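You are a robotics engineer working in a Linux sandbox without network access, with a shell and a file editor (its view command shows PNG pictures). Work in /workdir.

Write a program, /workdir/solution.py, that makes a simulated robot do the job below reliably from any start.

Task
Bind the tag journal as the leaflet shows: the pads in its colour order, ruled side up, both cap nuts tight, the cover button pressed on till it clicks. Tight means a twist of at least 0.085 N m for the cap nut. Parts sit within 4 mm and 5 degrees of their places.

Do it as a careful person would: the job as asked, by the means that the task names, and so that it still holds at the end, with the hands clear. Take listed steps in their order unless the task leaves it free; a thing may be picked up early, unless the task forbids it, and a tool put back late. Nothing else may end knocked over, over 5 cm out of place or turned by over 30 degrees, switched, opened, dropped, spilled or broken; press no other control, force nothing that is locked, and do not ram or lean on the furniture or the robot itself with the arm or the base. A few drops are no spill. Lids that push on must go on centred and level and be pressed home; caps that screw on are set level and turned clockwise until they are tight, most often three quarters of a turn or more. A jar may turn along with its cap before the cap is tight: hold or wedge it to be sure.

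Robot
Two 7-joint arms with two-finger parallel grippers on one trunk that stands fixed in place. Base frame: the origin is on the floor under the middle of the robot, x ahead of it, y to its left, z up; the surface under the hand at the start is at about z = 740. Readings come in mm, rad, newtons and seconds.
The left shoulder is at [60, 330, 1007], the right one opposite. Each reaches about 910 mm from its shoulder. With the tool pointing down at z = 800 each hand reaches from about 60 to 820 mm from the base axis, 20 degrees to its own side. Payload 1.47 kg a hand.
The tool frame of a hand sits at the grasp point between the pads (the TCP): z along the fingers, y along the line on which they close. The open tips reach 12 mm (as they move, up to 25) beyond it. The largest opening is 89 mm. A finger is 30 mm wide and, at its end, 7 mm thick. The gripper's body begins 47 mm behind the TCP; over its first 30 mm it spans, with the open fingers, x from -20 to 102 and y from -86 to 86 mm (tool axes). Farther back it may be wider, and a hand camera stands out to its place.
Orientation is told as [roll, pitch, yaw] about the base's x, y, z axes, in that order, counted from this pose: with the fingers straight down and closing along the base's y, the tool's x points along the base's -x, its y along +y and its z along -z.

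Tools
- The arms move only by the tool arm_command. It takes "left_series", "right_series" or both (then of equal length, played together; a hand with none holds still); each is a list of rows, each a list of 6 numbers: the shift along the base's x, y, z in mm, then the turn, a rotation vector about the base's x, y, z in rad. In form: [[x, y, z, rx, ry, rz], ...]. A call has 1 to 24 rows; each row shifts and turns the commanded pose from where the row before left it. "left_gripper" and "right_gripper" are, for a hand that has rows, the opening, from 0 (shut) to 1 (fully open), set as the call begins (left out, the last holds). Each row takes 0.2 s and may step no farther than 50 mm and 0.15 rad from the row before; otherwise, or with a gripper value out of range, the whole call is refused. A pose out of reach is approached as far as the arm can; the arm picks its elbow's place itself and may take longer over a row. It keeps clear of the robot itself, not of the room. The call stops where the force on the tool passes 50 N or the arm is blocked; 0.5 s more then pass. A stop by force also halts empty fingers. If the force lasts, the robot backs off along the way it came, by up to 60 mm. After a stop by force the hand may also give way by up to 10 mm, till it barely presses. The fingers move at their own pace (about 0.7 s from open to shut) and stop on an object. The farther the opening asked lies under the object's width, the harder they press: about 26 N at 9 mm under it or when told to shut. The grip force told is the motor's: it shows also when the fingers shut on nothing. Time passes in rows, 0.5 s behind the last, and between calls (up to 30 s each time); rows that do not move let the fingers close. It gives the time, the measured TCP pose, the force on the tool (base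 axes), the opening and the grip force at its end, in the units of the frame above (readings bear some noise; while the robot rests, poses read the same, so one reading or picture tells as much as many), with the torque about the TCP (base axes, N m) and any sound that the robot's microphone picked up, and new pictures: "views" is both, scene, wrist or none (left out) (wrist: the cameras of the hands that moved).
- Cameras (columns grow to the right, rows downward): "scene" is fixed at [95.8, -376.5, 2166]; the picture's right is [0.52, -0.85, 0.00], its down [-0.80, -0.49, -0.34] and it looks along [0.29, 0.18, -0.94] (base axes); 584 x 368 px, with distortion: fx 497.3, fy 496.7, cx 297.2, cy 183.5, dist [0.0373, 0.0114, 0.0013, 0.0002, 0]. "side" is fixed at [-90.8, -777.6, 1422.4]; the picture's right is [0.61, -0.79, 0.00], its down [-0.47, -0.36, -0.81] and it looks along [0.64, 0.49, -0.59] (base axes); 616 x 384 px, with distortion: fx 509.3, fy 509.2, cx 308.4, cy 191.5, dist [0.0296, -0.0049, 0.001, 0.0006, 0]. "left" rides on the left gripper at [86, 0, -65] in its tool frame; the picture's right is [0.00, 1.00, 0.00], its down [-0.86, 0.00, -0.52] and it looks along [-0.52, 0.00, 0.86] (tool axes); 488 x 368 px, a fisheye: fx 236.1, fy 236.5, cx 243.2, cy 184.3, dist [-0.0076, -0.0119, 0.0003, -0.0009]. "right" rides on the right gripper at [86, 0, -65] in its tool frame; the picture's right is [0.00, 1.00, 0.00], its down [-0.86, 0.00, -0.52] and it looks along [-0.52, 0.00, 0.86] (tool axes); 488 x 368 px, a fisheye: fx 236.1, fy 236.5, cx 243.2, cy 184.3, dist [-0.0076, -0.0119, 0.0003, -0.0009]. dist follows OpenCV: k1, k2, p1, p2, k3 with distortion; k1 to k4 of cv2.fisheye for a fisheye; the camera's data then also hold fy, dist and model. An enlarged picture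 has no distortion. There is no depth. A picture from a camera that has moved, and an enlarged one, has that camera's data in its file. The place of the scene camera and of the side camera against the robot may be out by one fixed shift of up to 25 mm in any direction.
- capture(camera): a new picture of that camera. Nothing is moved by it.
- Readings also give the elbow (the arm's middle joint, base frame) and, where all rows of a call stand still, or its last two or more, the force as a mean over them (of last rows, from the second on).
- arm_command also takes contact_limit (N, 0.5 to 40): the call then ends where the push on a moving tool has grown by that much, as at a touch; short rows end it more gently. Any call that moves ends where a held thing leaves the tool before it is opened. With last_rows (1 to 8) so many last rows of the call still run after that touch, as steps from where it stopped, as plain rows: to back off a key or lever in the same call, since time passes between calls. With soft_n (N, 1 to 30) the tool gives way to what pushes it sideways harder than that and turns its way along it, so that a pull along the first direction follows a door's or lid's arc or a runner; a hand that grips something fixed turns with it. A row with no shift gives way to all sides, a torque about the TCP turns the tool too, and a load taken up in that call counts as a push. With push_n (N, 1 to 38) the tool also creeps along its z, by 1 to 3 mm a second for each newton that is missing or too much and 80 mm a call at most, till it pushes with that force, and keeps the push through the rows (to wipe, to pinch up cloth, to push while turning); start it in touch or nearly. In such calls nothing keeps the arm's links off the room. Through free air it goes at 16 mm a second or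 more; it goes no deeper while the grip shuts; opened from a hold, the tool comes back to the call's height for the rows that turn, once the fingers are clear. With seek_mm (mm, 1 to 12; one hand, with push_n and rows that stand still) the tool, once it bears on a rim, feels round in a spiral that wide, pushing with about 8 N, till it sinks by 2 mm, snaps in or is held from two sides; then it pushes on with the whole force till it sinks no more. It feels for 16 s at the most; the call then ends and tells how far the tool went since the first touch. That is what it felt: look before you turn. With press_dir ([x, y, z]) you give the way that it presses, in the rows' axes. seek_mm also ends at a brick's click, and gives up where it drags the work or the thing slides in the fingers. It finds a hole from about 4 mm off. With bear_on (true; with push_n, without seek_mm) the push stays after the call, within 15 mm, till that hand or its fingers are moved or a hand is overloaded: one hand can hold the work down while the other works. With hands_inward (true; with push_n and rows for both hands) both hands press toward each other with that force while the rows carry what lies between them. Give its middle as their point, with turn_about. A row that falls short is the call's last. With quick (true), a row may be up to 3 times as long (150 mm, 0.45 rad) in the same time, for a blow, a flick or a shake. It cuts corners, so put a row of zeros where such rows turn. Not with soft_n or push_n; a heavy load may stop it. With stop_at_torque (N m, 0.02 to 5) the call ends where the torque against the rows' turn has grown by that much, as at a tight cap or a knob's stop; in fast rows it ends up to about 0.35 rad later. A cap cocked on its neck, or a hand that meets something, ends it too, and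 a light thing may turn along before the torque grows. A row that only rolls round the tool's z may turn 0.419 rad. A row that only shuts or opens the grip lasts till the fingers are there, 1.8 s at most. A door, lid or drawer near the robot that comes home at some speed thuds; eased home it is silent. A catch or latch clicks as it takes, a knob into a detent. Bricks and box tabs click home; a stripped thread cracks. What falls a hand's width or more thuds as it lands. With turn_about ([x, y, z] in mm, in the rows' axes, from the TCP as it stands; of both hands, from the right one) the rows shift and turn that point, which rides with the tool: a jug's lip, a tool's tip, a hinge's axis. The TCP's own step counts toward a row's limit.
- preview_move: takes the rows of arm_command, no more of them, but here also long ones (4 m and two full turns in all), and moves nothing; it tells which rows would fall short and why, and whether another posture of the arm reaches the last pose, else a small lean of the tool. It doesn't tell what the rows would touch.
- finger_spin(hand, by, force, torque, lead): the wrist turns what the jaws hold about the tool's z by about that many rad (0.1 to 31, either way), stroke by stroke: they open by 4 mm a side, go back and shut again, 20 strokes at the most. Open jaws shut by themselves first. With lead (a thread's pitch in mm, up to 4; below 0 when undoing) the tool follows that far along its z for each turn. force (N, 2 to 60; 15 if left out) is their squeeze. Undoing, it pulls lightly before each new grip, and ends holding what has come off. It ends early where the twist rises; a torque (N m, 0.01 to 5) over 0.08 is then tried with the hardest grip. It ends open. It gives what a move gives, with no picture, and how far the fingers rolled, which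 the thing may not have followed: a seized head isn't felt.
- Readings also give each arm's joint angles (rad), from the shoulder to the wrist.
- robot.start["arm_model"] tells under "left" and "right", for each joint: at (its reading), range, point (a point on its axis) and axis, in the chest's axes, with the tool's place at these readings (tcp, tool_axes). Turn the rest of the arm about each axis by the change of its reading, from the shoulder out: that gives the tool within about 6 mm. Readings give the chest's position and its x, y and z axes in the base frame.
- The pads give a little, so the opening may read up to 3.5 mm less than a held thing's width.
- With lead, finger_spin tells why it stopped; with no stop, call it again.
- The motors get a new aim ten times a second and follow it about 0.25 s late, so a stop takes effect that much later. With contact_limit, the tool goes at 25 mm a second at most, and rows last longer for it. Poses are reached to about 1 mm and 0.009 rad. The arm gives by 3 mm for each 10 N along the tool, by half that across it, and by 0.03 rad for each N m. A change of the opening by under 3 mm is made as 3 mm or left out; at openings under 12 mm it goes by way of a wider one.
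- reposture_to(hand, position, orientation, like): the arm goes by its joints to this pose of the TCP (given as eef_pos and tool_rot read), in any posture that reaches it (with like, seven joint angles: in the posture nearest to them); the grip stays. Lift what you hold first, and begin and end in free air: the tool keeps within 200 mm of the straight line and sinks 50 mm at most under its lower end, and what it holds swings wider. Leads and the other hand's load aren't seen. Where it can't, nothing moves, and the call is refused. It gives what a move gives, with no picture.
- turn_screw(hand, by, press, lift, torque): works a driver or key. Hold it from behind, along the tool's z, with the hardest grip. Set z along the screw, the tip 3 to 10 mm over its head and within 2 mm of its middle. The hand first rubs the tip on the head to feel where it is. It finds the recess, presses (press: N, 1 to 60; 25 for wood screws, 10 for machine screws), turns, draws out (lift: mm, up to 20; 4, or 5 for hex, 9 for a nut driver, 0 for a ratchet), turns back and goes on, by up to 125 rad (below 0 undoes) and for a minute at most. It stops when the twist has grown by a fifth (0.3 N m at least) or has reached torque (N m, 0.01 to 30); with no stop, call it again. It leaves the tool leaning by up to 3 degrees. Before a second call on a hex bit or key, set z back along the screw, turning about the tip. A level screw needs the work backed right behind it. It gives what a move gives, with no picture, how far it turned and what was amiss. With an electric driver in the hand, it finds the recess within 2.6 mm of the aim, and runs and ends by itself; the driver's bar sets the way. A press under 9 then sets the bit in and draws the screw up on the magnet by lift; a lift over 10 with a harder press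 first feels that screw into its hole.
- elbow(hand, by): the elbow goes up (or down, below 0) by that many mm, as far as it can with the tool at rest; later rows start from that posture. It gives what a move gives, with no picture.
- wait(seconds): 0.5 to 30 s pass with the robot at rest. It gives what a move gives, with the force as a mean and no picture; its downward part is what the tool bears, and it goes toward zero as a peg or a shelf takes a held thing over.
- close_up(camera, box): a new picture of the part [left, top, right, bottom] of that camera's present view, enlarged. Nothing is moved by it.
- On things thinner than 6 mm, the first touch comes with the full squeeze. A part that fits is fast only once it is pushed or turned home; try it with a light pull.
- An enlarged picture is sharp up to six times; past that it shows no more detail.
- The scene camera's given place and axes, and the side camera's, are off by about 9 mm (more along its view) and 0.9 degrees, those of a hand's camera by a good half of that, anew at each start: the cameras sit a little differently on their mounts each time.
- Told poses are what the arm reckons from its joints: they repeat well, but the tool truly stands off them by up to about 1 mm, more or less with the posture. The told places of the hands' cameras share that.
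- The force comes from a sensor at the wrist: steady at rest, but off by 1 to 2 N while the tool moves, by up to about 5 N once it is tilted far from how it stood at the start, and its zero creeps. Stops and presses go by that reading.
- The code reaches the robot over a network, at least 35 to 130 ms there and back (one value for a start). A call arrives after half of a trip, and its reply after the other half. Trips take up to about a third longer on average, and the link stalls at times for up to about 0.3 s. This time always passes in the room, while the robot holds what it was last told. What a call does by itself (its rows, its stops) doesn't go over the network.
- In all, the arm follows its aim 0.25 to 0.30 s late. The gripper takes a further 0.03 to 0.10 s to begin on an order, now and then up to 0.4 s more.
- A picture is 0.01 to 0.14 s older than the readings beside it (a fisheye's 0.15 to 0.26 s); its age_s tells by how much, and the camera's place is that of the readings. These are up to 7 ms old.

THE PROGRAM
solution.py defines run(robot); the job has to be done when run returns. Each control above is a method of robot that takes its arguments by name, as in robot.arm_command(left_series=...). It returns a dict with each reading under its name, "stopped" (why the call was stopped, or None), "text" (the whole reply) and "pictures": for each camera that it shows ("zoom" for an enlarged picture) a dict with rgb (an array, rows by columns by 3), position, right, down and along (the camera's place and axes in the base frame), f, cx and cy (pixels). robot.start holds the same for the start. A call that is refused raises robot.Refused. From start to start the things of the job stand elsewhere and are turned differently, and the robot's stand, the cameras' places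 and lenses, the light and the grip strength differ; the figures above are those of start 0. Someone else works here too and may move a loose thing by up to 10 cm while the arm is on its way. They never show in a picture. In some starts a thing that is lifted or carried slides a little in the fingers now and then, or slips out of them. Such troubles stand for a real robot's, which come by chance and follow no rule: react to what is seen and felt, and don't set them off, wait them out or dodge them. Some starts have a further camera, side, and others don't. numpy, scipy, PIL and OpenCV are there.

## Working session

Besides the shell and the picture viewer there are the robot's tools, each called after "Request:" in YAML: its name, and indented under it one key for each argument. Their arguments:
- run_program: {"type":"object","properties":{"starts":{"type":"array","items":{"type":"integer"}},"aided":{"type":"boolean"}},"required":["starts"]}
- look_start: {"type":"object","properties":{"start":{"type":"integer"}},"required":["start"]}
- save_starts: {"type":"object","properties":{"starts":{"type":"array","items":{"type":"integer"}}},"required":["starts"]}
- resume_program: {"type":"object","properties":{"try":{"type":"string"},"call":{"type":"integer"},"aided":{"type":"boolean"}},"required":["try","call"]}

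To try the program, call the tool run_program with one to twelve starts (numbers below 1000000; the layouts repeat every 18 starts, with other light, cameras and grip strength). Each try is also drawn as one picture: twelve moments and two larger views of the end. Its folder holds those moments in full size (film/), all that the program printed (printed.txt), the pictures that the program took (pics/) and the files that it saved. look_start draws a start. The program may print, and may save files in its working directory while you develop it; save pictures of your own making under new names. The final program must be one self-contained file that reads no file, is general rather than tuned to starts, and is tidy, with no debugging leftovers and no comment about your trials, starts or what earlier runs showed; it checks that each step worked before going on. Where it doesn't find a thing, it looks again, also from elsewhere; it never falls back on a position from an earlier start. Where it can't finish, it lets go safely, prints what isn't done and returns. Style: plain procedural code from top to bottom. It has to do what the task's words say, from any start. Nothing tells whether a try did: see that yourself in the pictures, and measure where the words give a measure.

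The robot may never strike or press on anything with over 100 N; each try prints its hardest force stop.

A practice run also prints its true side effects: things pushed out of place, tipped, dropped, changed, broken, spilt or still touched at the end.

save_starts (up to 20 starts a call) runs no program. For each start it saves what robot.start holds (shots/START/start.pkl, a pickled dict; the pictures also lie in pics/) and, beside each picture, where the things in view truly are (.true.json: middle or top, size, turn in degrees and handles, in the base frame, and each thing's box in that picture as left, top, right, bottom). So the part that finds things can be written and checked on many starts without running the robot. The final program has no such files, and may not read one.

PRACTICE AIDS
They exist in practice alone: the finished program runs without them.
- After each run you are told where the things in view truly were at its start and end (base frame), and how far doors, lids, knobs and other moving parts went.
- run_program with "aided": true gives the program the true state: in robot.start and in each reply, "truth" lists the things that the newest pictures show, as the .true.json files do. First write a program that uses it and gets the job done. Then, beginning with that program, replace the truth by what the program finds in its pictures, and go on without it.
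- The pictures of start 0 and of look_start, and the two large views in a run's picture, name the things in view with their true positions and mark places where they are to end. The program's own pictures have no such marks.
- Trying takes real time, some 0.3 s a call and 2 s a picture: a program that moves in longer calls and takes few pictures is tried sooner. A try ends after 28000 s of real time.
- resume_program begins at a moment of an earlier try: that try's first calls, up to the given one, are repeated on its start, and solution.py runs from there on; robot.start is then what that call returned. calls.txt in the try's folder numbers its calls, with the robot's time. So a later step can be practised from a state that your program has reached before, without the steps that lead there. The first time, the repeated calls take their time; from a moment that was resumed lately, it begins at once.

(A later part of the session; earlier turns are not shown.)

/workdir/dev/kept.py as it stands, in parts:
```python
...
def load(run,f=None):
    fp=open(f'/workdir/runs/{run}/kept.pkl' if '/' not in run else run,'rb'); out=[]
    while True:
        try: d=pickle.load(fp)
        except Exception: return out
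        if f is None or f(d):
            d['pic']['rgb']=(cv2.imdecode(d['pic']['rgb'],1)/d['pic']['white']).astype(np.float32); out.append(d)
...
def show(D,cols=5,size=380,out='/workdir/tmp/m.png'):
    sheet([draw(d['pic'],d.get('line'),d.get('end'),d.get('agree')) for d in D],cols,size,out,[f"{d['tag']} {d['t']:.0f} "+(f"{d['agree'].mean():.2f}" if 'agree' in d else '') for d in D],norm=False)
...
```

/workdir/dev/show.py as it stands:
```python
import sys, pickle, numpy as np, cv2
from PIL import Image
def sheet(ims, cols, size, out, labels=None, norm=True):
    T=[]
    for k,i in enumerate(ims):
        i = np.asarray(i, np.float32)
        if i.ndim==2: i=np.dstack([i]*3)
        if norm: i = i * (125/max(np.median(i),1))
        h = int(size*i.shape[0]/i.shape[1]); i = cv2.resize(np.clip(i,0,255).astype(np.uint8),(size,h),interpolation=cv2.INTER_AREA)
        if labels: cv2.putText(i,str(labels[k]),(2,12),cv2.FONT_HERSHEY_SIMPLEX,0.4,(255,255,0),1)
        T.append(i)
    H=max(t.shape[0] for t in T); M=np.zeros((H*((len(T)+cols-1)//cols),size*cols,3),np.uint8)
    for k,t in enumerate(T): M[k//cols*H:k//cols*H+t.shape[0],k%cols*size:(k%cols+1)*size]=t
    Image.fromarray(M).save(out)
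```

```bash
cd /workdir && sed -n 620,920p dev/sol.py; cat dev/build.sh dev/log.py dev/kept.py; ls runs | tail -20; nproc
```

```text
        keep("wide", pic, part=part, point=point)  # dev
        found = ranked([(score - np.linalg.norm(pose[:3] - point) / 400, pose)
                        for score, pose in candidates(pic, kind, colour, point, 200 if large else 140)], kind)
        log("inspect", part[0], point, found[:2])  # dev
        if not found:
            return None
        guess, shift, point = found[0], np.linalg.norm(found[0][:3] - point), found[0][:3]
        if shift < 12:
            pic = picture(robot, hand, point, 88 if large else 42)
            result = measure(pic, kind, guess)
            return result and (*result, pic)
    return None


def locate(robot, part):
    """Follow the leads to a part, and survey the table anew when they run out."""
    name, kind, colour = part
    for again in (False, True):
        if again:
            survey(robot)
        if name not in LEADS:
            LEADS[name] = sightings(kind, colour)
        while LEADS[name]:
            result = inspect(robot, part, LEADS[name].pop(0))
            if result:
                LEADS[name].insert(0, result[1])
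                return result
    raise Setback(f"the {name} is not found")


# Handling a part

def grasps(kind, pose, pic):
    """Ways to take a part, as (cost, hand, hand's pose, part's pose, whether it can go straight on)."""
    _, width, height = SIZES[kind]
    ahead, above = HOLDS[kind]
    points, busy = clutter([pic], pose, 50, 1)
    turns = np.radians(np.arange(-180, 180, 15)) if kind in RIMS else (0, np.pi)
    for hand, turn, tilt in itertools.product(SHOULDERS, turns, (0, 0.3, 0.45, 0.6, 0.75)):
        turned = compose(pose, np.r_[0, 0, 0, turn, 0, 0])
        backward = turn != 0 and kind in ("pad", "cover", "lying nut")
        corner = min(15, 2 / np.tan(tilt)) if tilt else 15 - (-ahead if backward else ahead)
        hold = np.r_[-corner, 0, above - height, 0, tilt, 0]
        grasp = compose(turned, compose(hold, np.r_[15, 0, tip(width), 0, 0, 0]))
        grasp[3] = bearing(hand, grasp) + wrap(grasp[3] - bearing(hand, grasp))
        direct = hand == "right" and tilt == 0 and not backward and kind != "lying nut"
        cells = np.round(place(grasp, finger_points(width + 12)[::4])[:, :2] - points[0, 0, :2]).astype(int).clip(0, 100)
        cost = (risk(hand, grasp, width + 12) + strain(hand, lifted(grasp)) + 2 * (not direct) + 2 * tilt + backward
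                + 0.1 * abs(grasp[3] - bearing(hand, grasp)) + 3 * busy[cells[:, 0], cells[:, 1]].mean() * (kind not in HOLES))
        yield cost, hand, grasp, turned if not backward else pose, direct


def pick_up(robot, hand, kind, grasp):
    width = SIZES[kind][1]
    travel(robot, hand, raised(grasp, 22), width + 12, still=1)
    go(robot, hand, grasp, touch=5)
    short = told(hand)[2] - grasp[2]
    if short > SIZES[kind][2] / 2:
        raise Setback("the fingers met something on their way down")
    go(robot, hand, raised(AIM[hand], 1.0 * (short > 1.5)), width=width - 9, still=4)
    log("pick", kind, hand, grasp, short, NOW[hand + "_width"])  # dev
    if abs(NOW[hand + "_width"] - width) > 3.5:
        go(robot, hand, width=width + 12, still=3)
        raise Setback("the fingers did not close on the part")
    HELD[hand] = width


def holds(hand):
    return hand in HELD and NOW[hand + "_width"] > HELD[hand] - 4


def let_go(robot, hand):
    go(robot, hand, raised(AIM[hand], 0.5))
    go(robot, hand, width=HELD.pop(hand) + 10, still=3)
    go(robot, hand, lifted(AIM[hand]))


def put_aside(robot, hand, tilt):
    """Set what the hand holds down on a free part of the table near the robot. Gives the place."""
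    points, busy = clutter(SURVEY, [420, -100], 240, 4)
    room = cv2.distanceTransform(np.pad(~busy, 1).astype(np.uint8), cv2.DIST_L2, 5)[1:-1, 1:-1] * 4
    lowest = max(15 * np.sin(abs(tilt)) + tip(HELD[hand]) * np.cos(tilt), 48 * np.sin(tilt) - 85 * np.cos(tilt))
    options = []
    for spot, gap in zip(points[::4, ::4].reshape(-1, 3), room[::4, ::4].ravel()):
        for heading in (-1.9, -1.4, -0.7, 0, 0.7, 1.4) if gap > 0.6 * min(room.max(), 100) else ():
            pose = np.r_[spot[:2], TABLE + lowest, heading, tilt, 0]
            cost = risk(hand, pose, 60) + strain("right", np.r_[pose[:4], 0, 0]) - min(gap, 110) / 15
            options.append((cost + 0.2 * abs(abs(heading - bearing(hand, spot)) - 1.3 * (tilt > 0.2)), pose))
    _, pose = min(options, key=lambda option: option[0])
    travel(robot, hand, raised(pose, 30), still=1)
    go(robot, hand, raised(pose, -2), touch=4)
    log("aside", hand, pose, told(hand)[2] - pose[2])  # dev
    let_go(robot, hand)
    return pose


def in_hand(robot, kind, expected):
    """The pose of the held part in the right hand's frame."""
    hand, line = told("right"), outline(kind)
    if kind in HOLES:
        x, y, _ = place(expected, line[:, :3]).T
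        line = line[(x > 25) | (np.abs(y) < 24) & (x > -15)]
    pose = compose(hand, expected)
    pic = picture(robot, "right", place(pose, [HOLES.get(kind, 0), 0, 0]), 40 if kind in HOLES else 20)
    pose, agree, _ = fit([pic], line, pose, [2, 2, 2, 0.03 * (kind in HOLES), 0.1, 0.02], 4 if kind in HOLES else 2,
                         SIZES[kind][2] * (kind in HOLES))
    held = compose(inverse(hand), pose)
    log("in hand", kind, held, held - expected, agree)  # dev
    if agree < 0.6:
        raise Setback("the part does not sit in the fingers as it should")
    return held


def line_up(robot, held, target, point):
    """Bring the held part to the target pose, most exactly at the given point of it."""
    goal = compose(target, inverse(held))
    for _ in range(5):
        go(robot, "right", goal)
        reached = compose(told("right"), held)
        if np.linalg.norm((place(reached, point) - place(target, point))[:2]) < 0.35 and abs(reached[3] - target[3]) < 0.012:
            break
    log("line up", place(reached, point) - place(target, point), reached[3:] - target[3:])  # dev


def lower(robot, held, point, level):
    """Lower the held part till it bears. Gives how far its point then is above the level."""
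    def height():
        return place(compose(told("right"), held), point)[2] - level

    go(robot, "right", raised(AIM["right"], -height() - 3), still=0, touch=4)
    log("lower", height())  # dev
    return height()


# The steps of the leaflet

def thread_plate(robot, kind, colour, held):
    """Lower a pad, the cover or the strip over the posts, let go and check that it lies flat."""
    journal, thickness, holes = SCENE["journal"], SIZES[kind][2], [HOLES[kind], 0, 0]
    for _ in range(3):
        find_posts(robot)
        target = compose(journal, np.r_[-HOLES[kind], 0, thickness, 0, 0, 0])
        hover = raised(target, POST_TOP + 5 - journal[2])
        travel(robot, "right", compose(raised(hover, 10), inverse(held)))
        held = in_hand(robot, kind, held)
        line_up(robot, held, hover, holes)
        if lower(robot, held, holes, target[2]) < POST_TOP - journal[2] - 4:
            break
    else:
        raise Setback("the holes do not go over the posts")
    let_go(robot, "right")
    go_above(robot, "right", target[:3], 190 if kind != "strip" else 150, 0)
    pic = picture(robot, "right", target[:3], 88 if kind != "strip" else 42)
    pose, agree, _ = fit([pic], outline(kind)[:-48], target, [2, 2, 4, 0.04, 0.04, 0.02], 4, thickness)
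    log("seated", kind, pose - target, agree)  # dev
    if agree < 0.5 or np.linalg.norm(pose[:3] - target[:3]) > 3.5:
        raise Setback("it does not lie flat on the journal")
    journal[2] += thickness


def screw_nut(robot, side, held):
    """Set a cap nut on its post and turn it till it is tight."""
    post = find_pin(robot, "post", np.r_[place(SCENE["journal"], [0, side, 0])[:2], POST_TOP - 2], 5)
    hover = np.r_[post[:2], POST_TOP + 4 + 13, 0, 0, 0]
    travel(robot, "right", compose(raised(hover, 10), inverse(held)))
    held = in_hand(robot, "nut", held)
    held[3:] = 0
    line_up(robot, held, hover, [0, 0, 0])
    lower(robot, held, [0, 0, -13], POST_TOP - 4)
    for _ in range(7):
        reply = note("right", robot.finger_spin(hand="right", by=12, force=15, torque=0.12, lead=0.8))
        log("spin", told("right"), reply["text"].split("\n")[-3:])  # dev
        HELD.clear()
        if reply["stopped"]:
            break
        go(robot, "right", np.r_[post[:2], AIM["right"][2:4], 0, 0])
    tight = "torque asked for" in (reply["stopped"] or "")
    seat = np.r_[post[:2], SCENE["journal"][2] + 13, 0, 0, 0]
    go_above(robot, "right", seat[:3], 130, 0)
    pose, agree, _ = fit([picture(robot, "right", seat[:3], 20)], outline("nut"), seat, [2, 2, 8, 0, 0, 0], 2)
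    log("seated nut", pose - seat, agree)  # dev
    if not tight or agree < 0.6 or np.linalg.norm(pose[:3] - seat[:3]) > 2.5:
        raise Setback("the cap nut is not down and tight")


def press_button(robot, held):
    """Press the button on the cover's stud till it clicks."""
    stud = find_pin(robot, "stud", place(SCENE["journal"], [-97, 0, -2]), 8)
    hover = np.r_[stud[:2], stud[2] + 6 + 8.5, 0, 0, 0]
    travel(robot, "right", compose(raised(hover, 10), inverse(held)))
    held = in_hand(robot, "button", held)
    held[3:] = 0
    line_up(robot, held, hover, [0, 0, 0])
    lower(robot, held, [0, 0, -8.5], stud[2] - 3)
    for force in (13, 20, 28):
        reply = note("right", robot.arm_command(right_series=[[0.0] * 6] * 8, push_n=force))
        log("push", force, told("right"), reply["text"].split("\n")[-2:])  # dev
        if "snap" in reply["text"]:
            let_go(robot, "right")
            return
    raise Setback("the button does not click")


def recover(robot, name):
    """After a setback, put down what is held and take the hands away."""
    for hand in SHOULDERS:
        if holds(hand):
            spot = put_aside(robot, hand, AIM[hand][4])
            LEADS.setdefault(name, []).insert(0, spot)
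        HELD.pop(hand, None)
        park(robot, hand)


def fit_part(robot, part, side):
    """Fetch a part, by way of the table in front if the right hand cannot take it as it is, and put it on."""
    name, _, colour = part
    for _ in range(4):
        kind, pose, pic = locate(robot, part)
        cost, hand, grasp, pose, direct = min(grasps(kind, pose, pic), key=lambda option: option[0])
        log("grasp", name, cost, hand, grasp, direct)  # dev
        if cost == np.inf:
            raise Setback(f"the {name} is out of reach")
        pick_up(robot, hand, kind, grasp)
        if direct:
            break
        held = compose(inverse(grasp), pose)
        upend = kind == "lying nut" and abs(wrap(held[3])) < 1
        LEADS[name][0] = put_aside(robot, hand, 1.25 if upend else -held[4] * np.cos(held[3]))
        park(robot, hand)
    else:
        raise Setback(f"the {name} could not be brought to hand")
    held = compose(inverse(told("right")), pose)
    held[1], held[3], held[5] = 0, 0, 0
    if kind == "nut":
        screw_nut(robot, side, held)
    elif kind == "button":
        press_button(robot, held)
    else:
        thread_plate(robot, kind, colour, held)
    del LEADS[name][0]


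def persist(robot, name, step, *arguments):
    """Try a step till it works, getting the hands clear after each setback."""
    for attempt in range(5):
        try:
            if attempt:
                recover(robot, name)
            return step(robot, *arguments)
        except (Setback, robot.Refused) as setback:
            print(f"{name}: {setback}")
            log("SETBACK", name, setback)  # dev
    raise Setback(name)


def run(robot):
    for hand in SHOULDERS:
        note(hand, robot.start)
        lens = prepared(robot.start["pictures"][hand])
        LENS[hand] = dict(lens, position=local(AIM[hand], lens["position"]), axes=axes(AIM[hand]).T @ lens["axes"],
                          error=np.zeros(6))
    todo = [("pads, cover, strip, cap nuts and button", None, None)]
    try:
        persist(robot, "start", recover, "start")
        pads = persist(robot, "looking round", get_ready)
        todo = pads + [("cover", "cover", RED), ("strip", "strip", BLACK), ("cap nut", "nut", BRASS),
                       ("cap nut", "nut", BRASS), ("button", "button", None)]
        while todo:
            persist(robot, todo[0][0], fit_part, todo[0], 18 if len(todo) % 2 else -18)
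            del todo[0]
        print("The journal is bound.")
    except Setback:
        print("Not done:", ", ".join(name for name, _, _ in todo))
    try:
        recover(robot, "end")
    except (Setback, robot.Refused) as setback:
        print("The hands could not be taken clear:", setback)
#!/bin/bash
cd /workdir
if [ "$1" = dev ]; then cat dev/sol.py dev/log.py $2 > solution.py; else grep -v '# dev$' dev/sol.py > solution.py; fi
python3 -m py_compile solution.py && wc -l solution.py

LOG = open("log.txt", "w")
np.set_printoptions(suppress=True, linewidth=220, precision=2)
def log(*a):
    print(f"{NOW['time_s']:.0f}", *[round(float(x), 2) if isinstance(x, (float, np.floating)) else x for x in a], file=LOG, flush=True)
def keep(tag, pic, **kw):
    import pickle
    white = WHITE[pic["hand"]]
    png = cv2.imencode(".png", np.round(pic["rgb"] * white).astype(np.uint8))[1]
    pickle.dump(dict(tag=tag, t=NOW["time_s"], pic=dict(pic, rgb=png, white=white), **kw), open("kept.pkl", "ab"))
import pickle,glob,cv2,numpy as np,sys,re
sys.path.insert(0,'/workdir/dev')
import sol
from sol import *
from show import sheet
sol.log=lambda *a:None; sol.keep=lambda *a,**k:None
np.set_printoptions(suppress=True, linewidth=220, precision=2)
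def load(run,f=None):
    fp=open(f'/workdir/runs/{run}/kept.pkl' if '/' not in run else run,'rb'); out=[]
    while True:
        try: d=pickle.load(fp)
        except Exception: return out
        if f is None or f(d):
            d['pic']['rgb']=(cv2.imdecode(d['pic']['rgb'],1)/d['pic']['white']).astype(np.float32); out.append(d)
def draw(p,line=None,pose=None,ag=None):
    im=np.clip(p['rgb']*110/max(np.median(p['rgb']),35),0,255).astype(np.uint8).copy()
    if line is not None:
        for k,(u,v) in enumerate(project(p,place(pose,line[:,:3]))):
            if abs(u)+abs(v)<5000: cv2.circle(im,(int(round(u*8)),int(round(v*8))),8,(0,255,0) if ag is None or ag[k] else (255,0,0),-1,cv2.LINE_AA,3)
    return im
def show(D,cols=5,size=380,out='/workdir/tmp/m.png'):
    sheet([draw(d['pic'],d.get('line'),d.get('end'),d.get('agree')) for d in D],cols,size,out,[f"{d['tag']} {d['t']:.0f} "+(f"{d['agree'].mean():.2f}" if 'agree' in d else '') for d in D],norm=False)
if __name__=='__main__':
    a,b=float(sys.argv[2]),float(sys.argv[3]); show(load(sys.argv[1],lambda d:a<=d['t']<=b and (len(sys.argv)<5 or eval(sys.argv[4]))))
013_start103
013_start14
013_start15
013_start16
013_start17
013_start25
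013_start30
013_start33
013_start50
013_start68
013_start77
013_start94
014_start12
015_start2
016_start2
017_start3
018_start12
018_start14
018_start3
018_start7
2
```

View /workdir/start0/pics/000_scene.png

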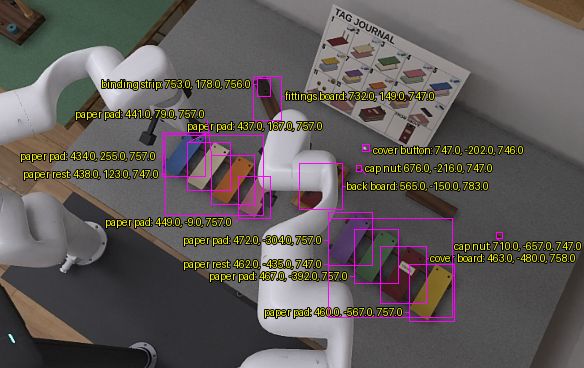

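```bash
cd /workdir && ls runs/018_start3 runs/018_start3/film | head -40; tail -60 runs/018_start3/log.txt | cut -c1-230
```

```text
runs/018_start3:
calls.txt
film
film.png
kept.pkl
log.txt
pics
printed.txt
solution.py

runs/018_start3/film:
00_0s.png
01_26s.png
02_69s.png
03_99s.png
04_132s.png
05_165s.png
06_231s.png
07_287s.png
08_356s.png
09_482s.png
10_718s.png
11_805s.png
704   go right [ 448.4  -246.9   832.1     0.21    0.25    0.  ] [-0.08 -0.12  0.31  2.71  0.11  0.3  -0.08] 88.8 [-0.1, 0.3, -0.1] None []
704 inspect cap nut [ 508.73 -235.58  748.  ] [array([ 493.73, -235.58,  748.  ,    0.  ,    0.  ,    0.  ])]
709   go right [ 614.7  -300.    832.3     1.56    0.25    0.  ] [-0.14  0.45  0.12  1.86  0.26  0.85 -1.76] 88.8 [-0.1, 0.3, 0.0] None []
709 inspect cap nut [ 615.73 -239.58  748.  ] [array([ 632.73, -205.58,  748.  ,    0.  ,    0.  ,    0.  ]), array([ 508.73, -235.58,  748.  ,    0.  ,    0.  ,    0.  ])]
711   go right [ 634.8  -266.4   832.      1.61    0.25   -0.  ] [-0.1   0.52  0.15  1.76  0.23  0.88 -1.73] 88.8 [-0.1, 0.6, 0.0] None []
711 inspect cap nut [ 632.73 -205.58  748.  ] [array([ 622.73, -224.58,  748.  ,    0.  ,    0.  ,    0.  ]), array([ 626.73, -164.58,  748.  ,    0.  ,    0.  ,    0.  ])]
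714   go right [ 623.7  -285.9   832.      1.58    0.25    0.  ] [-0.13  0.48  0.15  1.81  0.24  0.87 -1.74] 88.8 [-0.2, 0.1, 0.1] None []
714 inspect cap nut [ 622.73 -224.58  748.  ] [array([ 631.73, -148.58,  748.  ,    0.  ,    0.  ,    0.  ]), array([ 627.73, -213.58,  748.  ,    0.  ,    0.  ,    0.  ])]
718   go right [ 452.2  -249.7   832.1     0.2     0.25    0.  ] [-0.05 -0.11  0.27  2.7   0.09  0.3  -0.07] 88.8 [-0.3, 0.3, 0.0] None []
718 inspect cap nut [ 512.56 -238.28  748.  ] []
718 SETBACK cap nut the cap nut is not found
720   go right [ 452.1  -249.6   935.3     0.2     0.25   -0.  ] [-0.03 -0.37  0.23  2.58  0.13  0.68 -0.09] 88.8 [-0.3, 0.2, -0.1] None []
721   park right [ 380.1 -540.7 1019.7    0.     0.     0. ] [-0.53 -0.32 -0.04  2.21 -0.01  1.25 -0.57] None
725   go left [ 362.7   150.8  1014.     -0.      0.24    0.  ] [-0.19 -0.77  0.64  2.49  0.4   1.1   0.2 ] 88.8 [0.2, 0.0, 0.6] None []
727   go left [ 541.3   151.3  1007.9    -0.      0.35   -0.  ] [-0.55 -0.17  0.91  2.15  0.02  0.77  0.36] 88.8 [0.4, 0.3, 0.5] None []
729   go left [680.9  151.1  997.     0.     0.55   0.  ] [-0.45  0.37  0.86  1.81 -0.74  0.67  0.81] 88.8 [0.4, 0.1, 0.5] None []
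732   park left [ 379.8  540.3 1020.4    0.     0.    -0. ] [-0.56 -0.32 -0.02  2.22 -0.    1.25 -0.58] None
734   go right [ 368.8  -548.3  1019.9    -0.      0.25    0.  ] [-0.53 -0.5  -0.14  2.41  0.1   1.03 -0.7 ] 88.8 [-0.5, 0.1, 0.1] None []
736   go right [ 547.6  -549.   1013.3    -0.      0.35    0.  ] [-0.41 -0.03 -0.06  2.04  0.21  0.83 -0.59] 88.8 [-0.1, 0.3, 0.1] None []
738   go right [ 685.9  -549.7  1004.1     0.      0.55   -0.01] [-0.37  0.3  -0.01  1.75  0.34  0.6  -0.61] 88.8 [-0.3, 0.5, -0.2] None []
742   go right [ 685.7  -199.2  1004.5     0.      0.55   -0.  ] [ 0.2   0.21  0.03  1.88 -0.26  0.53  0.41] 88.8 [0.0, 0.1, -0.3] None []
744   go right [ 547.7  -199.5  1013.5    -0.      0.35    0.  ] [ 0.22 -0.14  0.07  2.18 -0.13  0.77  0.37] 88.8 [-0.3, 0.4, -0.1] None []
746   go right [ 368.8  -199.5  1018.6    -0.      0.25    0.  ] [ 0.3  -0.69  0.13  2.55 -0.02  1.04  0.43] 88.8 [-0.2, 0.3, -0.1] None []
750   go right [ 573.8  -192.4   832.8     0.26    0.25   -0.  ] [ 0.25  0.26  0.01  2.22 -0.02  0.41  0.02] 88.8 [-0.4, 0.5, 0.2] None []
750 inspect cap nut [ 632.97 -177.67  748.  ] [array([ 623.97, -241.67,  748.  ,    0.  ,    0.  ,    0.  ]), array([ 614.97, -161.67,  748.  ,    0.  ,    0.  ,    0.  ])]
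754   go right [ 622.5  -302.3   831.9     1.56    0.25   -0.  ] [-0.19  0.48  0.18  1.83  0.22  0.86 -1.74] 88.8 [-0.8, 0.2, 0.3] None []
754 inspect cap nut [ 623.97 -241.67  748.  ] [array([ 627.97, -203.67,  748.  ,    0.  ,    0.  ,    0.  ]), array([ 615.97, -233.67,  748.  ,    0.  ,    0.  ,    0.  ])]
757   go right [ 630.9  -265.2   831.9     1.62    0.25    0.  ] [-0.14  0.52  0.21  1.77  0.19  0.88 -1.71] 88.8 [-0.6, 0.4, -0.1] None []
757 inspect cap nut [ 627.97 -203.67  748.  ] [array([ 624.97, -225.67,  748.  ,    0.  ,    0.  ,    0.  ]), array([ 649.97, -239.67,  748.  ,    0.  ,    0.  ,    0.  ])]
761   go right [ 545.1  -194.5   831.9     0.27    0.24    0.  ] [ 0.2   0.19  0.07  2.33 -0.03  0.38  0.02] 88.8 [-0.3, 0.1, 0.1] None []
761 inspect cap nut [ 602.92 -178.71  748.  ] [array([ 639.92, -240.71,  748.  ,    0.  ,    0.  ,    0.  ]), array([ 615.92, -161.71,  748.  ,    0.  ,    0.  ,    0.  ])]
766   go right [ 638.8  -301.5   832.      1.55    0.25   -0.  ] [-0.19  0.53  0.19  1.75  0.2   0.88 -1.71] 88.8 [-0.5, 0.2, 0.4] None []
766 inspect cap nut [ 639.92 -240.71  748.  ] [array([ 507.92, -235.71,  748.  ,    0.  ,    0.  ,    0.  ]), array([ 614.92, -233.71,  748.  ,    0.  ,    0.  ,    0.  ])]
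770   go right [ 448.3  -247.3   832.      0.2     0.25    0.  ] [-0.09 -0.12  0.32  2.71  0.12  0.29 -0.08] 88.8 [-0.3, 0.2, 0.0] None []
770 inspect cap nut [ 507.92 -235.71  748.  ] []
772   go right [ 453.4  -250.1   832.2     0.2     0.25    0.  ] [-0.1  -0.11  0.32  2.7   0.1   0.3  -0.07] 88.8 [-0.3, 0.1, 0.0] None []
772 inspect cap nut [ 512.97 -238.67  748.  ] [array([ 493.97, -236.67,  748.  ,    0.  ,    0.  ,    0.  ])]
775   go right [ 434.4  -248.9   831.9     0.21    0.25   -0.  ] [-0.07 -0.17  0.32  2.76  0.13  0.3  -0.09] 88.8 [-0.2, 0.3, -0.1] None []
775 inspect cap nut [ 493.97 -236.67  748.  ] [array([ 481.97, -210.67,  748.  ,    0.  ,    0.  ,    0.  ]), array([ 495.97, -234.67,  748.  ,    0.  ,    0.  ,    0.  ])]
777   go right [ 423.8  -227.    831.7     0.28    0.25    0.  ] [-0.01 -0.19  0.32  2.77  0.18  0.3  -0.13] 88.8 [-0.6, 0.0, 0.3] None []
777 inspect cap nut [ 481.97 -210.67  748.  ] [array([ 483.97, -212.67,  748.  ,    0.  ,    0.  ,    0.  ]), array([ 483.97, -184.67,  748.  ,    0.  ,    0.  ,    0.  ])]
777 measure nut [ 485.09 -213.    763.97    0.      0.      0.  ] 0.38
777 lying [ 485.79 -213.71  742.33   -1.57    0.      0.  ] [0.77 0.73 0.47 0.8  0.42 0.42 0.74 0.74 0.35 0.74 0.43 0.8 ]
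777 grasp cap nut 9.04 left [ 485.82 -223.71  761.59   -1.57   -0.      0.  ] False
780   go right [ 423.8  -227.6   935.4     0.28    0.25    0.  ] [ 0.01 -0.46  0.26  2.64  0.19  0.7  -0.15] 88.8 [-0.4, 0.2, 0.1] None []
782   park right [ 380.5 -539.4 1020.     0.    -0.     0. ] [-0.53 -0.32 -0.04  2.21 -0.01  1.25 -0.57] None
787   go left [ 493.1  -225.3   793.2    -1.56    0.01    0.02] [ 0.66  1.11  0.52  0.93 -0.51  1.19 -0.46] 34.5 [6.0, 0.9, 12.7] None []
788   go left [ 493.5  -225.6   793.2    -1.56    0.01    0.03] [ 0.66  1.1   0.51  0.95 -0.51  1.17 -0.45] 34.5 [-0.1, 1.2, 3.3] stopped in row 3 (left hand): the force on the tool changed by as much as was asked; the commanded p
788 SETBACK cap nut the fingers met something on their way down
790   go left [ 493.1  -225.4   934.7    -1.56    0.01    0.02] [ 0.77  1.07  0.5   0.55 -0.45  1.56 -0.54] 33.9 [-0.1, 0.3, 0.9] None []
793   park left [ 379.8  540.3 1019.7   -0.    -0.    -0. ] [-0.54 -0.32 -0.04  2.21 -0.01  1.25 -0.57] None
797   go right [ 427.2  -229.8   832.3     0.26    0.25    0.  ] [-0.13 -0.19  0.44  2.76  0.24  0.31 -0.17] 88.8 [-0.4, 0.3, 0.3] None []
797 inspect cap nut [ 485.79 -213.71  748.  ] [array([ 482.79, -212.71,  748.  ,    0.  ,    0.  ,    0.  ]), array([ 482.79, -183.71,  748.  ,    0.  ,    0.  ,    0.  ])]
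797 measure nut [ 483.45 -213.49  762.88    0.      0.      0.  ] 0.48
797 lying [ 484.84 -213.42  741.11    0.01    0.      0.  ] [0.55 0.7  0.74 0.58 0.49 0.53 0.76 0.66 0.38 0.66 0.59 0.53]
797 grasp cap nut 9.93 right [ 494.84 -213.31  760.37    0.01   -0.      0.  ] False
801   go right [ 499.5  -212.8   826.7     0.01    0.01   -0.  ] [-0.26  0.19  0.53  2.29 -0.15  0.69  0.36] 26.7 [-1.9, -1.5, 5.2] stopped in row 10 (right hand): the force on the tool passed its limit at 50 N (the readings are f
801 SETBACK cap nut stopped in row 10 (right hand): the force on the tool passed its limit at 50 N (the readings are from after the stop); the commanded pose is now the measured one
802   go right [ 498.5  -212.5   933.9     0.02    0.01   -0.  ] [-0.28 -0.02  0.54  2.17  0.01  0.99  0.24] 26.1 [-0.4, 0.2, -0.1] None []
805   park right [ 381.1 -539.3 1020.     0.    -0.    -0. ] [-0.53 -0.32 -0.04  2.21 -0.01  1.25 -0.57] None
```

View /workdir/runs/018_start3/film.png

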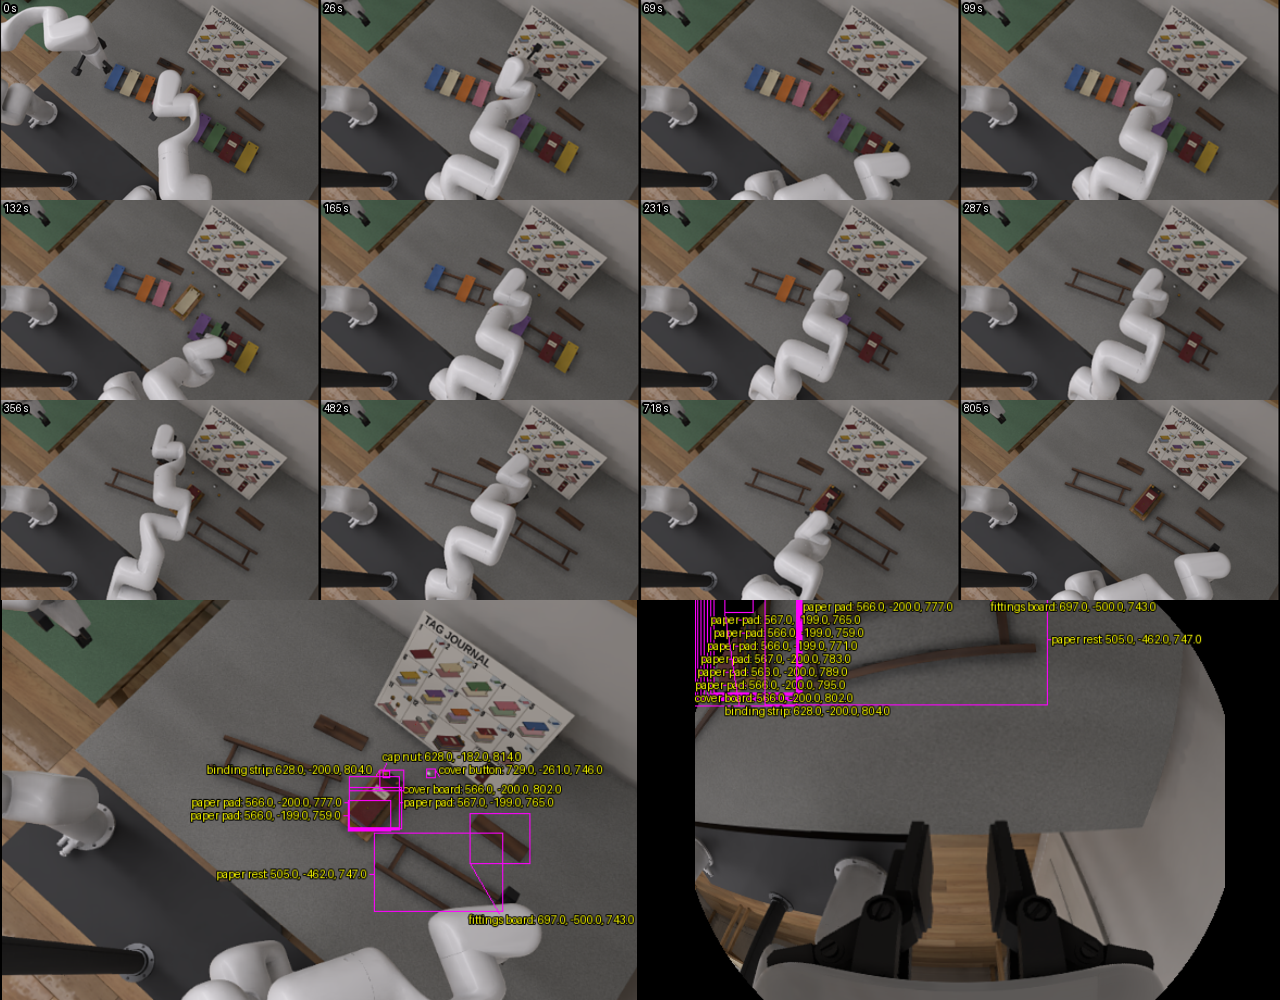

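```bash
cd /workdir && cat > tmp/t1.py <<'E'
import sys; sys.path.insert(0,'dev')
from kept import *
D=[]
for r in ('018_start3','018_start7','018_start12','018_start14'):
    seen=set()
    for d in load(r,lambda d:d['tag']=='fit' and len(d['line'])==60 and abs(np.hypot(*d['line'][0,:2])-6.25)<.01):
        D.append(d); print(r,round(d['t']),d['end'][:3],round(d['agree'].mean(),2), d['pic']['rgb'].shape, round(d['pic']['f']))
show(D[:24],6,300)
E
python3 tmp/t1.py
```

```text
018_start3 379 [ 701.04 -305.44  751.82] 1.0 (488, 488, 3) 842
018_start3 390 [ 627.13 -181.25  842.02] 0.93 (488, 488, 3) 1262
018_start3 556 [ 627.02 -181.13  824.13] 0.55 (488, 488, 3) 1427
018_start3 569 [ 716.78 -121.96  751.47] 1.0 (488, 488, 3) 807
018_start3 582 [ 623.81 -178.15  842.11] 0.92 (488, 488, 3) 1293
018_start3 610 [ 624.28 -178.6   839.19] 0.5 (488, 488, 3) 1425
018_start3 777 [ 485.09 -213.    763.97] 0.38 (488, 488, 3) 821
018_start3 797 [ 483.45 -213.49  762.88] 0.48 (488, 488, 3) 835
018_start7 360 [702.62 -99.83 753.38] 1.0 (488, 488, 3) 814
018_start7 380 [779.05 -38.4  753.97] 0.93 (488, 488, 3) 844
018_start12 375 [616.76 -40.68 736.72] 0.47 (488, 488, 3) 811
018_start12 398 [617.01 -40.38 736.89] 0.43 (488, 488, 3) 808
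018_start12 417 [617.1  -41.6  736.48] 0.53 (488, 488, 3) 831
```

View /workdir/tmp/m.png

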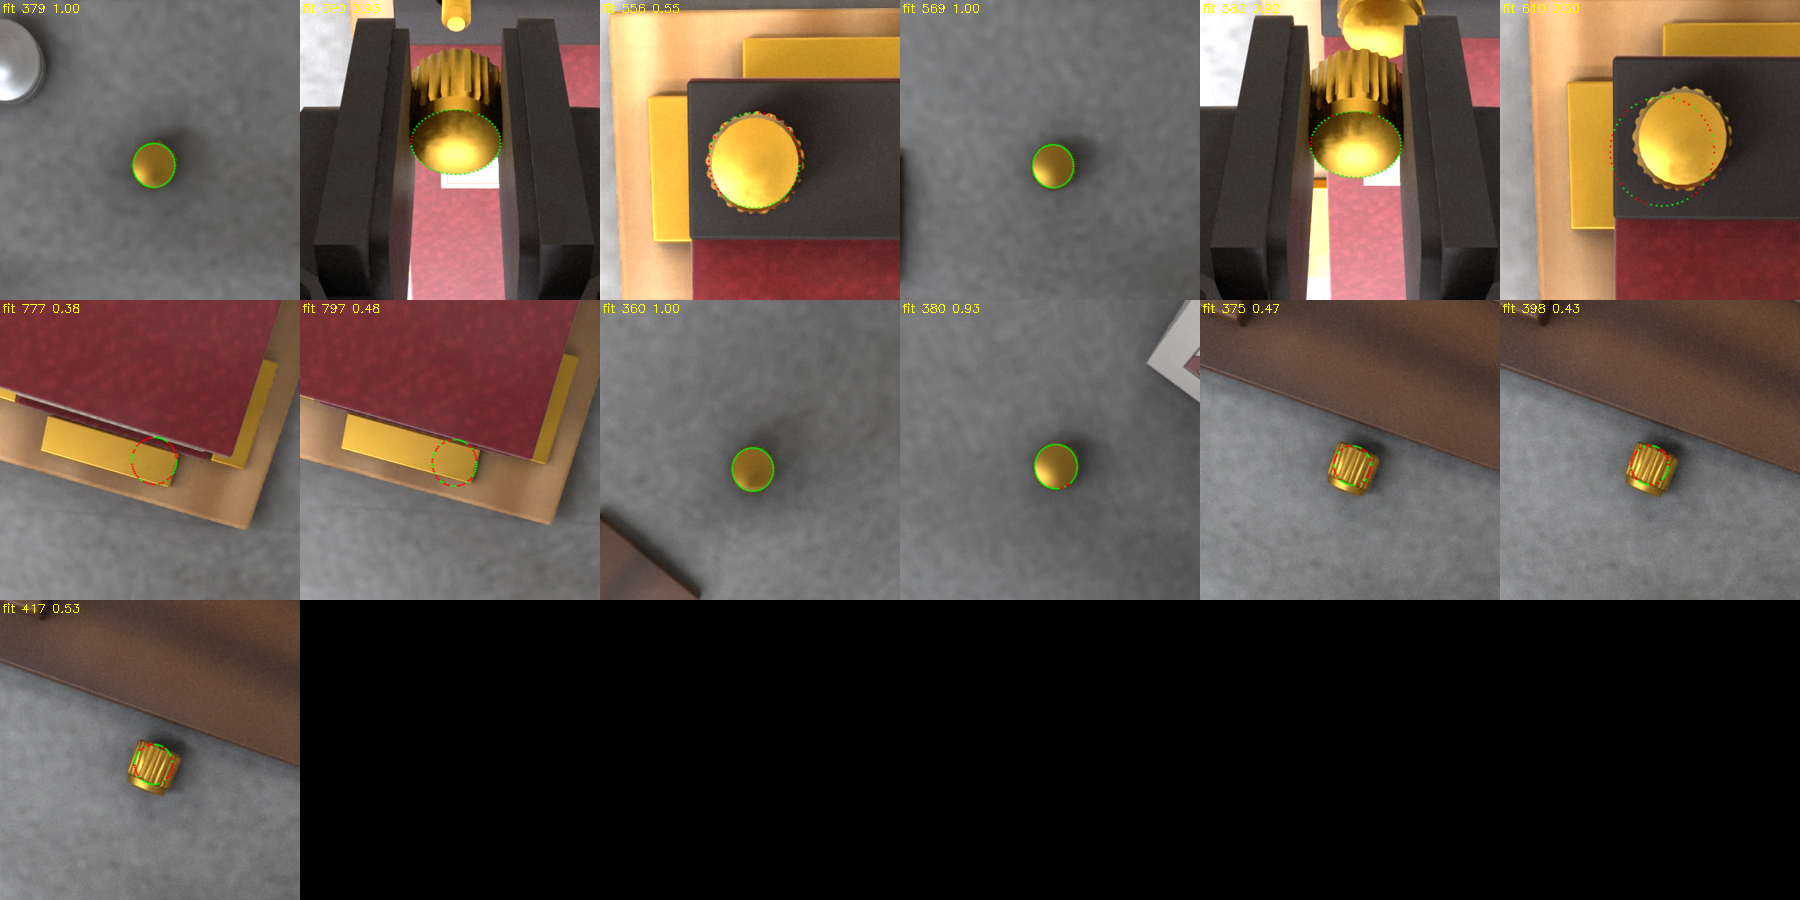

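```bash
cd /workdir && grep -n -B3 -A1 "left the tool" runs/018_start14/log.txt | grep -v SETBACK | cut -c1-200 | sed -E 's/\[[-0-9. ]+\] ([0-9.]+) \[/ w=\1 [/'; cat runs/018_start14/printed.txt | cut -c1-200; grep -E "inspect|measure" runs/018_start14/log.txt | cut -c1-150 | head -60
```

```text
91-171   go right [ 649.3  -422.4   773.8     0.17   -0.01    0.02]  w=68.0 [0.0, 0.1, 0.0] None []
92-173   go right [ 649.5  -422.7   774.3     0.17   -0.01    0.02]  w=56.0 [0.6, -0.2, 0.2] None []
93-173 pick pad right [ 649.3  -422.05  774.06    0.17   -0.01    0.01] -0.26 56.0
94:175   go right [ 646.6  -381.1   874.7     0.14   -0.01    0.01]  w=46.8 [0.4, -0.2, -0.1] stopped in row 5 (right hand): the held thing left the tool; the 
96-176   go right [ 646.5  -381.    935.      0.14   -0.01    0.01]  w=46.8 [0.2, -0.2, -0.2] None []
--
127-214   go right [624.2  -32.1  775.1    0.02  -0.    -0.  ]  w=68.0 [0.2, 0.1, -0.3] None []
128-216   go right [623.8  -31.9  775.     0.02  -0.01   0.  ]  w=56.0 [-0.1, -0.2, -0.1] None []
129-216 pick pad right [624.18 -31.97 775.47   0.02  -0.    -0.  ] -0.37 56.0
130:219   go right [ 634.7 -225.3  873.2   -0.    -0.    -0. ]  w=44.8 [0.1, -0.1, -0.6] stopped in row 12 (right hand): the held thing left the tool; the comm
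132-220   go right [ 634.6 -224.9  934.9   -0.    -0.    -0. ]  w=47.6 [0.2, -0.3, -0.5] None []
--
171-269   go left [621.1  231.6  775.7   -0.03  -0.01  -0.  ]  w=68.0 [0.5, -0.2, 0.5] None []
172-271   go left [621.2  231.6  775.8   -0.03  -0.01  -0.  ]  w=56.0 [0.5, -0.2, 0.5] None []
173-271 pick pad left [621.11 231.33 776.28  -0.03  -0.    -0.  ] -0.58 56.0
174:274   go left [451.4   61.3  874.3   -0.59   0.    -0.  ]  w=46.8 [0.4, 0.0, 0.3] stopped in row 10 (left hand): the held thing left the tool; the commande
176-275   go left [451.3   60.9  935.    -0.59   0.    -0.  ]  w=46.8 [0.2, -0.3, 0.5] None []
--
189-295   go right [487.1  103.3  772.5   -0.45   0.15  -0.  ]  w=68.0 [-0.4, -0.2, -0.3] None []
190-297   go right [487.   103.3  772.4   -0.45   0.15  -0.  ]  w=56.0 [-0.4, -0.3, 0.0] None []
191-297 pick pad right [487.08 102.94 772.67  -0.45   0.15  -0.  ] -0.17 56.0
192:299   go right [548.4  -35.3  874.7   -0.25   0.09   0.  ]  w=46.8 [-0.3, 0.4, -0.2] stopped in row 8 (right hand): the held thing left the tool; the comma
194-301   go right [547.8  -35.1  935.4   -0.25   0.09   0.  ]  w=46.8 [-0.2, -0.2, -0.4] None []
--
369-523   go right [ 635.  -189.5  872.4    0.     0.     0. ]  w=58.0 [0.6, 0.0, 0.0] None []
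370-523 pin post [ 726.94 -180.95  813.  ] 0.92 1.0
371-523 journal [ 726.97 -198.98  802.      0.      0.      0.  ] 36.06
372:525   go right [ 722.6 -199.3  852.2    0.    -0.     0. ]  w=48.8 [0.5, -0.3, -0.2] stopped in row 8 (right hand): the held thing left the tool; the comma
374-526   go right [ 722.3 -199.6  934.9    0.     0.     0. ]  w=48.8 [0.5, -0.3, -0.2] None []
pad 2: stopped in row 5 (right hand): the held thing left the tool; the commanded pose is now the measured one
pad 3: stopped in row 12 (right hand): the held thing left the tool; the commanded pose is now the measured one
pad 4: stopped in row 10 (left hand): the held thing left the tool; the commanded pose is now the measured one
pad 4: stopped in row 8 (right hand): the held thing left the tool; the commanded pose is now the measured one
pad 4: the fingers did not close on the part
strip: stopped in row 8 (right hand): the held thing left the tool; the commanded pose is now the measured one
strip: the strip is not found
strip: the strip is not found
strip: the strip is not found
strip: the strip is not found
Not done: strip, cap nut, cap nut, button
113 inspect pad 1 [617.12 145.47 756.  ] [array([617.12, 141.47, 756.  ,   0.  ,   0.  ,   0.  ])]
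113 measure pad [617.22 143.33 760.34  -0.03  -0.     0.  ] 1.0
137 inspect pad 1 [420.  28. 756.] [array([420.  ,  28.  , 756.  ,  -0.68,   0.  ,   0.  ])]
137 measure pad [417.25  29.88 744.58  -0.7   -0.    -0.01] 1.0
167 inspect pad 2 [ 645.03 -421.07  756.  ] [array([ 645.03, -421.07,  756.  ,    0.16,    0.  ,    0.  ])]
167 measure pad [ 645.72 -422.45  757.9     0.17   -0.01    0.01] 0.97
175   go right [ 646.6  -381.1   874.7     0.14   -0.01    0.01] [-2.55 -0.68  2.25  1.62  0.58  1.13 -0.58] 46.8 [0.4, -0.2, -0.1] stopped in row 5 (
175 SETBACK pad 2 stopped in row 5 (right hand): the held thing left the tool; the commanded pose is now the measured one
183 inspect pad 2 [ 645.72 -422.45  756.  ] [array([ 645.72, -422.45,  756.  ,    0.16,    0.  ,    0.  ])]
183 measure pad [ 645.86 -421.66  758.98    0.18   -0.      0.  ] 0.98
210 inspect pad 3 [622.31 -34.58 756.  ] [array([622.31, -30.58, 756.  ,   0.  ,   0.  ,   0.  ])]
210 measure pad [620.61 -32.06 759.31   0.02  -0.    -0.  ] 1.0
219   go right [ 634.7 -225.3  873.2   -0.    -0.    -0. ] [ 0.07  0.48  0.13  1.68 -0.07  0.99  0.23] 44.8 [0.1, -0.1, -0.6] stopped in row 12 (right
219 SETBACK pad 3 stopped in row 12 (right hand): the held thing left the tool; the commanded pose is now the measured one
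227 inspect pad 3 [620.61 -32.06 756.  ] [array([ 632.61, -216.06,  756.  ,   -0.16,    0.  ,    0.  ])]
230 inspect pad 3 [ 632.61 -216.06  756.  ] [array([ 632.61, -212.06,  756.  ,    0.05,    0.  ,    0.  ])]
230 measure pad [ 632.18 -212.46  773.42    0.04   -0.     -0.  ] 1.0
265 inspect pad 4 [618.31 233.42 756.  ] [array([618.31, 229.42, 756.  ,   0.  ,   0.  ,   0.  ])]
265 measure pad [617.57 231.36 760.11  -0.03  -0.    -0.  ] 1.0
274   go left [451.4   61.3  874.3   -0.59   0.    -0.  ] [-0.01  0.16  0.63  2.17 -0.13  0.84  0.1 ] 46.8 [0.4, 0.0, 0.3] stopped in row 10 (left han
274 SETBACK pad 4 stopped in row 10 (left hand): the held thing left the tool; the commanded pose is now the measured one
280 inspect pad 4 [617.57 231.36 756.  ] []
283 inspect pad 4 [546.41 236.29 756.  ] [array([494.41,  96.29, 756.  ,  -0.58,   0.  ,   0.  ])]
291 inspect pad 4 [494.41  96.29 756.  ] [array([490.41, 100.29, 756.  ,  -0.42,   0.  ,   0.  ])]
291 measure pad [486.06 103.38 756.16  -0.45   0.15  -0.  ] 1.0
299   go right [548.4  -35.3  874.7   -0.25   0.09   0.  ] [-0.29  0.66  1.04  1.78 -0.73  1.06  1.27] 46.8 [-0.3, 0.4, -0.2] stopped in row 8 (right 
299 SETBACK pad 4 stopped in row 8 (right hand): the held thing left the tool; the commanded pose is now the measured one
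309 inspect pad 4 [486.06 103.38 756.  ] [array([494.06,  27.38, 756.  ,  -0.31,   0.  ,   0.  ])]
312 inspect pad 4 [494.06  27.38 756.  ] [array([534.06,  15.38, 756.  ,  -0.26,   0.  ,   0.  ])]
314 inspect pad 4 [534.06  15.38 756.  ] [array([542.06,  11.38, 756.  ,  -0.26,   0.  ,   0.  ])]
314 measure pad [536.26  13.87 760.61  -0.28   0.13   0.21] 1.0
331 inspect pad 4 [536.26  13.87 756.  ] [array([460.26,  45.87, 756.  ,  -0.21,   0.  ,   0.  ])]
333 inspect pad 4 [460.26  45.87 756.  ] [array([452.26,  49.87, 756.  ,  -0.21,   0.  ,   0.  ])]
333 measure pad [455.94  48.38 744.57  -0.2   -0.    -0.  ] 1.0
366 inspect pad 5 [ 673.12 -598.08  756.  ] [array([ 677.12, -594.08,  756.  ,    0.16,    0.  ,    0.  ])]
366 measure pad [ 675.36 -595.63  759.01    0.17   -0.     -0.01] 1.0
393 inspect pad 6 [ 633.34 -335.89  756.  ] [array([ 633.34, -335.89,  756.  ,    0.21,    0.  ,    0.  ])]
393 measure pad [ 633.11 -335.25  758.15    0.19   -0.01    0.01] 1.0
420 inspect pad 7 [617.12  57.47 756.  ] [array([617.12,  57.47, 756.  ,   0.  ,   0.  ,   0.  ])]
420 measure pad [616.94  55.78 759.04  -0.02  -0.    -0.01] 1.0
451 inspect cover [ 660.03 -511.07  756.  ] [array([ 658.89, -508.07,  756.  ,    0.16,    0.  ,    0.  ])]
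451 measure cover [ 660.1  -509.38  756.44    0.17   -0.     -0.  ] 0.95
483 inspect strip [861.12 112.32 756.  ] [array([859.97, 112.9 , 756.  ,   0.  ,   0.  ,   0.  ])]
483 measure strip [860.25 111.69 759.52  -0.     0.     0.01] 0.88
510 inspect strip [436.  28. 756.] [array([438.29,  30.29, 756.  ,   0.68,   0.  ,   0.  ])]
510 measure strip [437.9   30.89 744.21   0.71   0.     0.  ] 1.0
525   go right [ 722.6 -199.3  852.2    0.    -0.     0. ] [-0.04  0.88  0.39  1.12 -0.32  1.19  0.34] 48.8 [0.5, -0.3, -0.2] stopped in row 8 (right 
525 SETBACK strip stopped in row 8 (right hand): the held thing left the tool; the commanded pose is now the measured one
533 inspect strip [437.9   30.89 756.  ] []
538 inspect strip [ 370.17 -415.36  756.  ] []
543 inspect strip [370.48 -64.46 756.  ] []
547 inspect strip [ 572.55 -426.65  756.  ] []
582 inspect strip [ 368.15 -428.95  756.  ] []
587 inspect strip [368.31 -76.85 756.  ] []
591 inspect strip [ 576.17 -438.88  756.  ] []
626 inspect strip [ 367.87 -426.17  756.  ] []
631 inspect strip [367.65 -76.97 756.  ] []
635 inspect strip [ 574.86 -436.94  756.  ] []
670 inspect strip [ 368.59 -426.36  756.  ] []
675 inspect strip [368.17 -76.76 756.  ] []
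```

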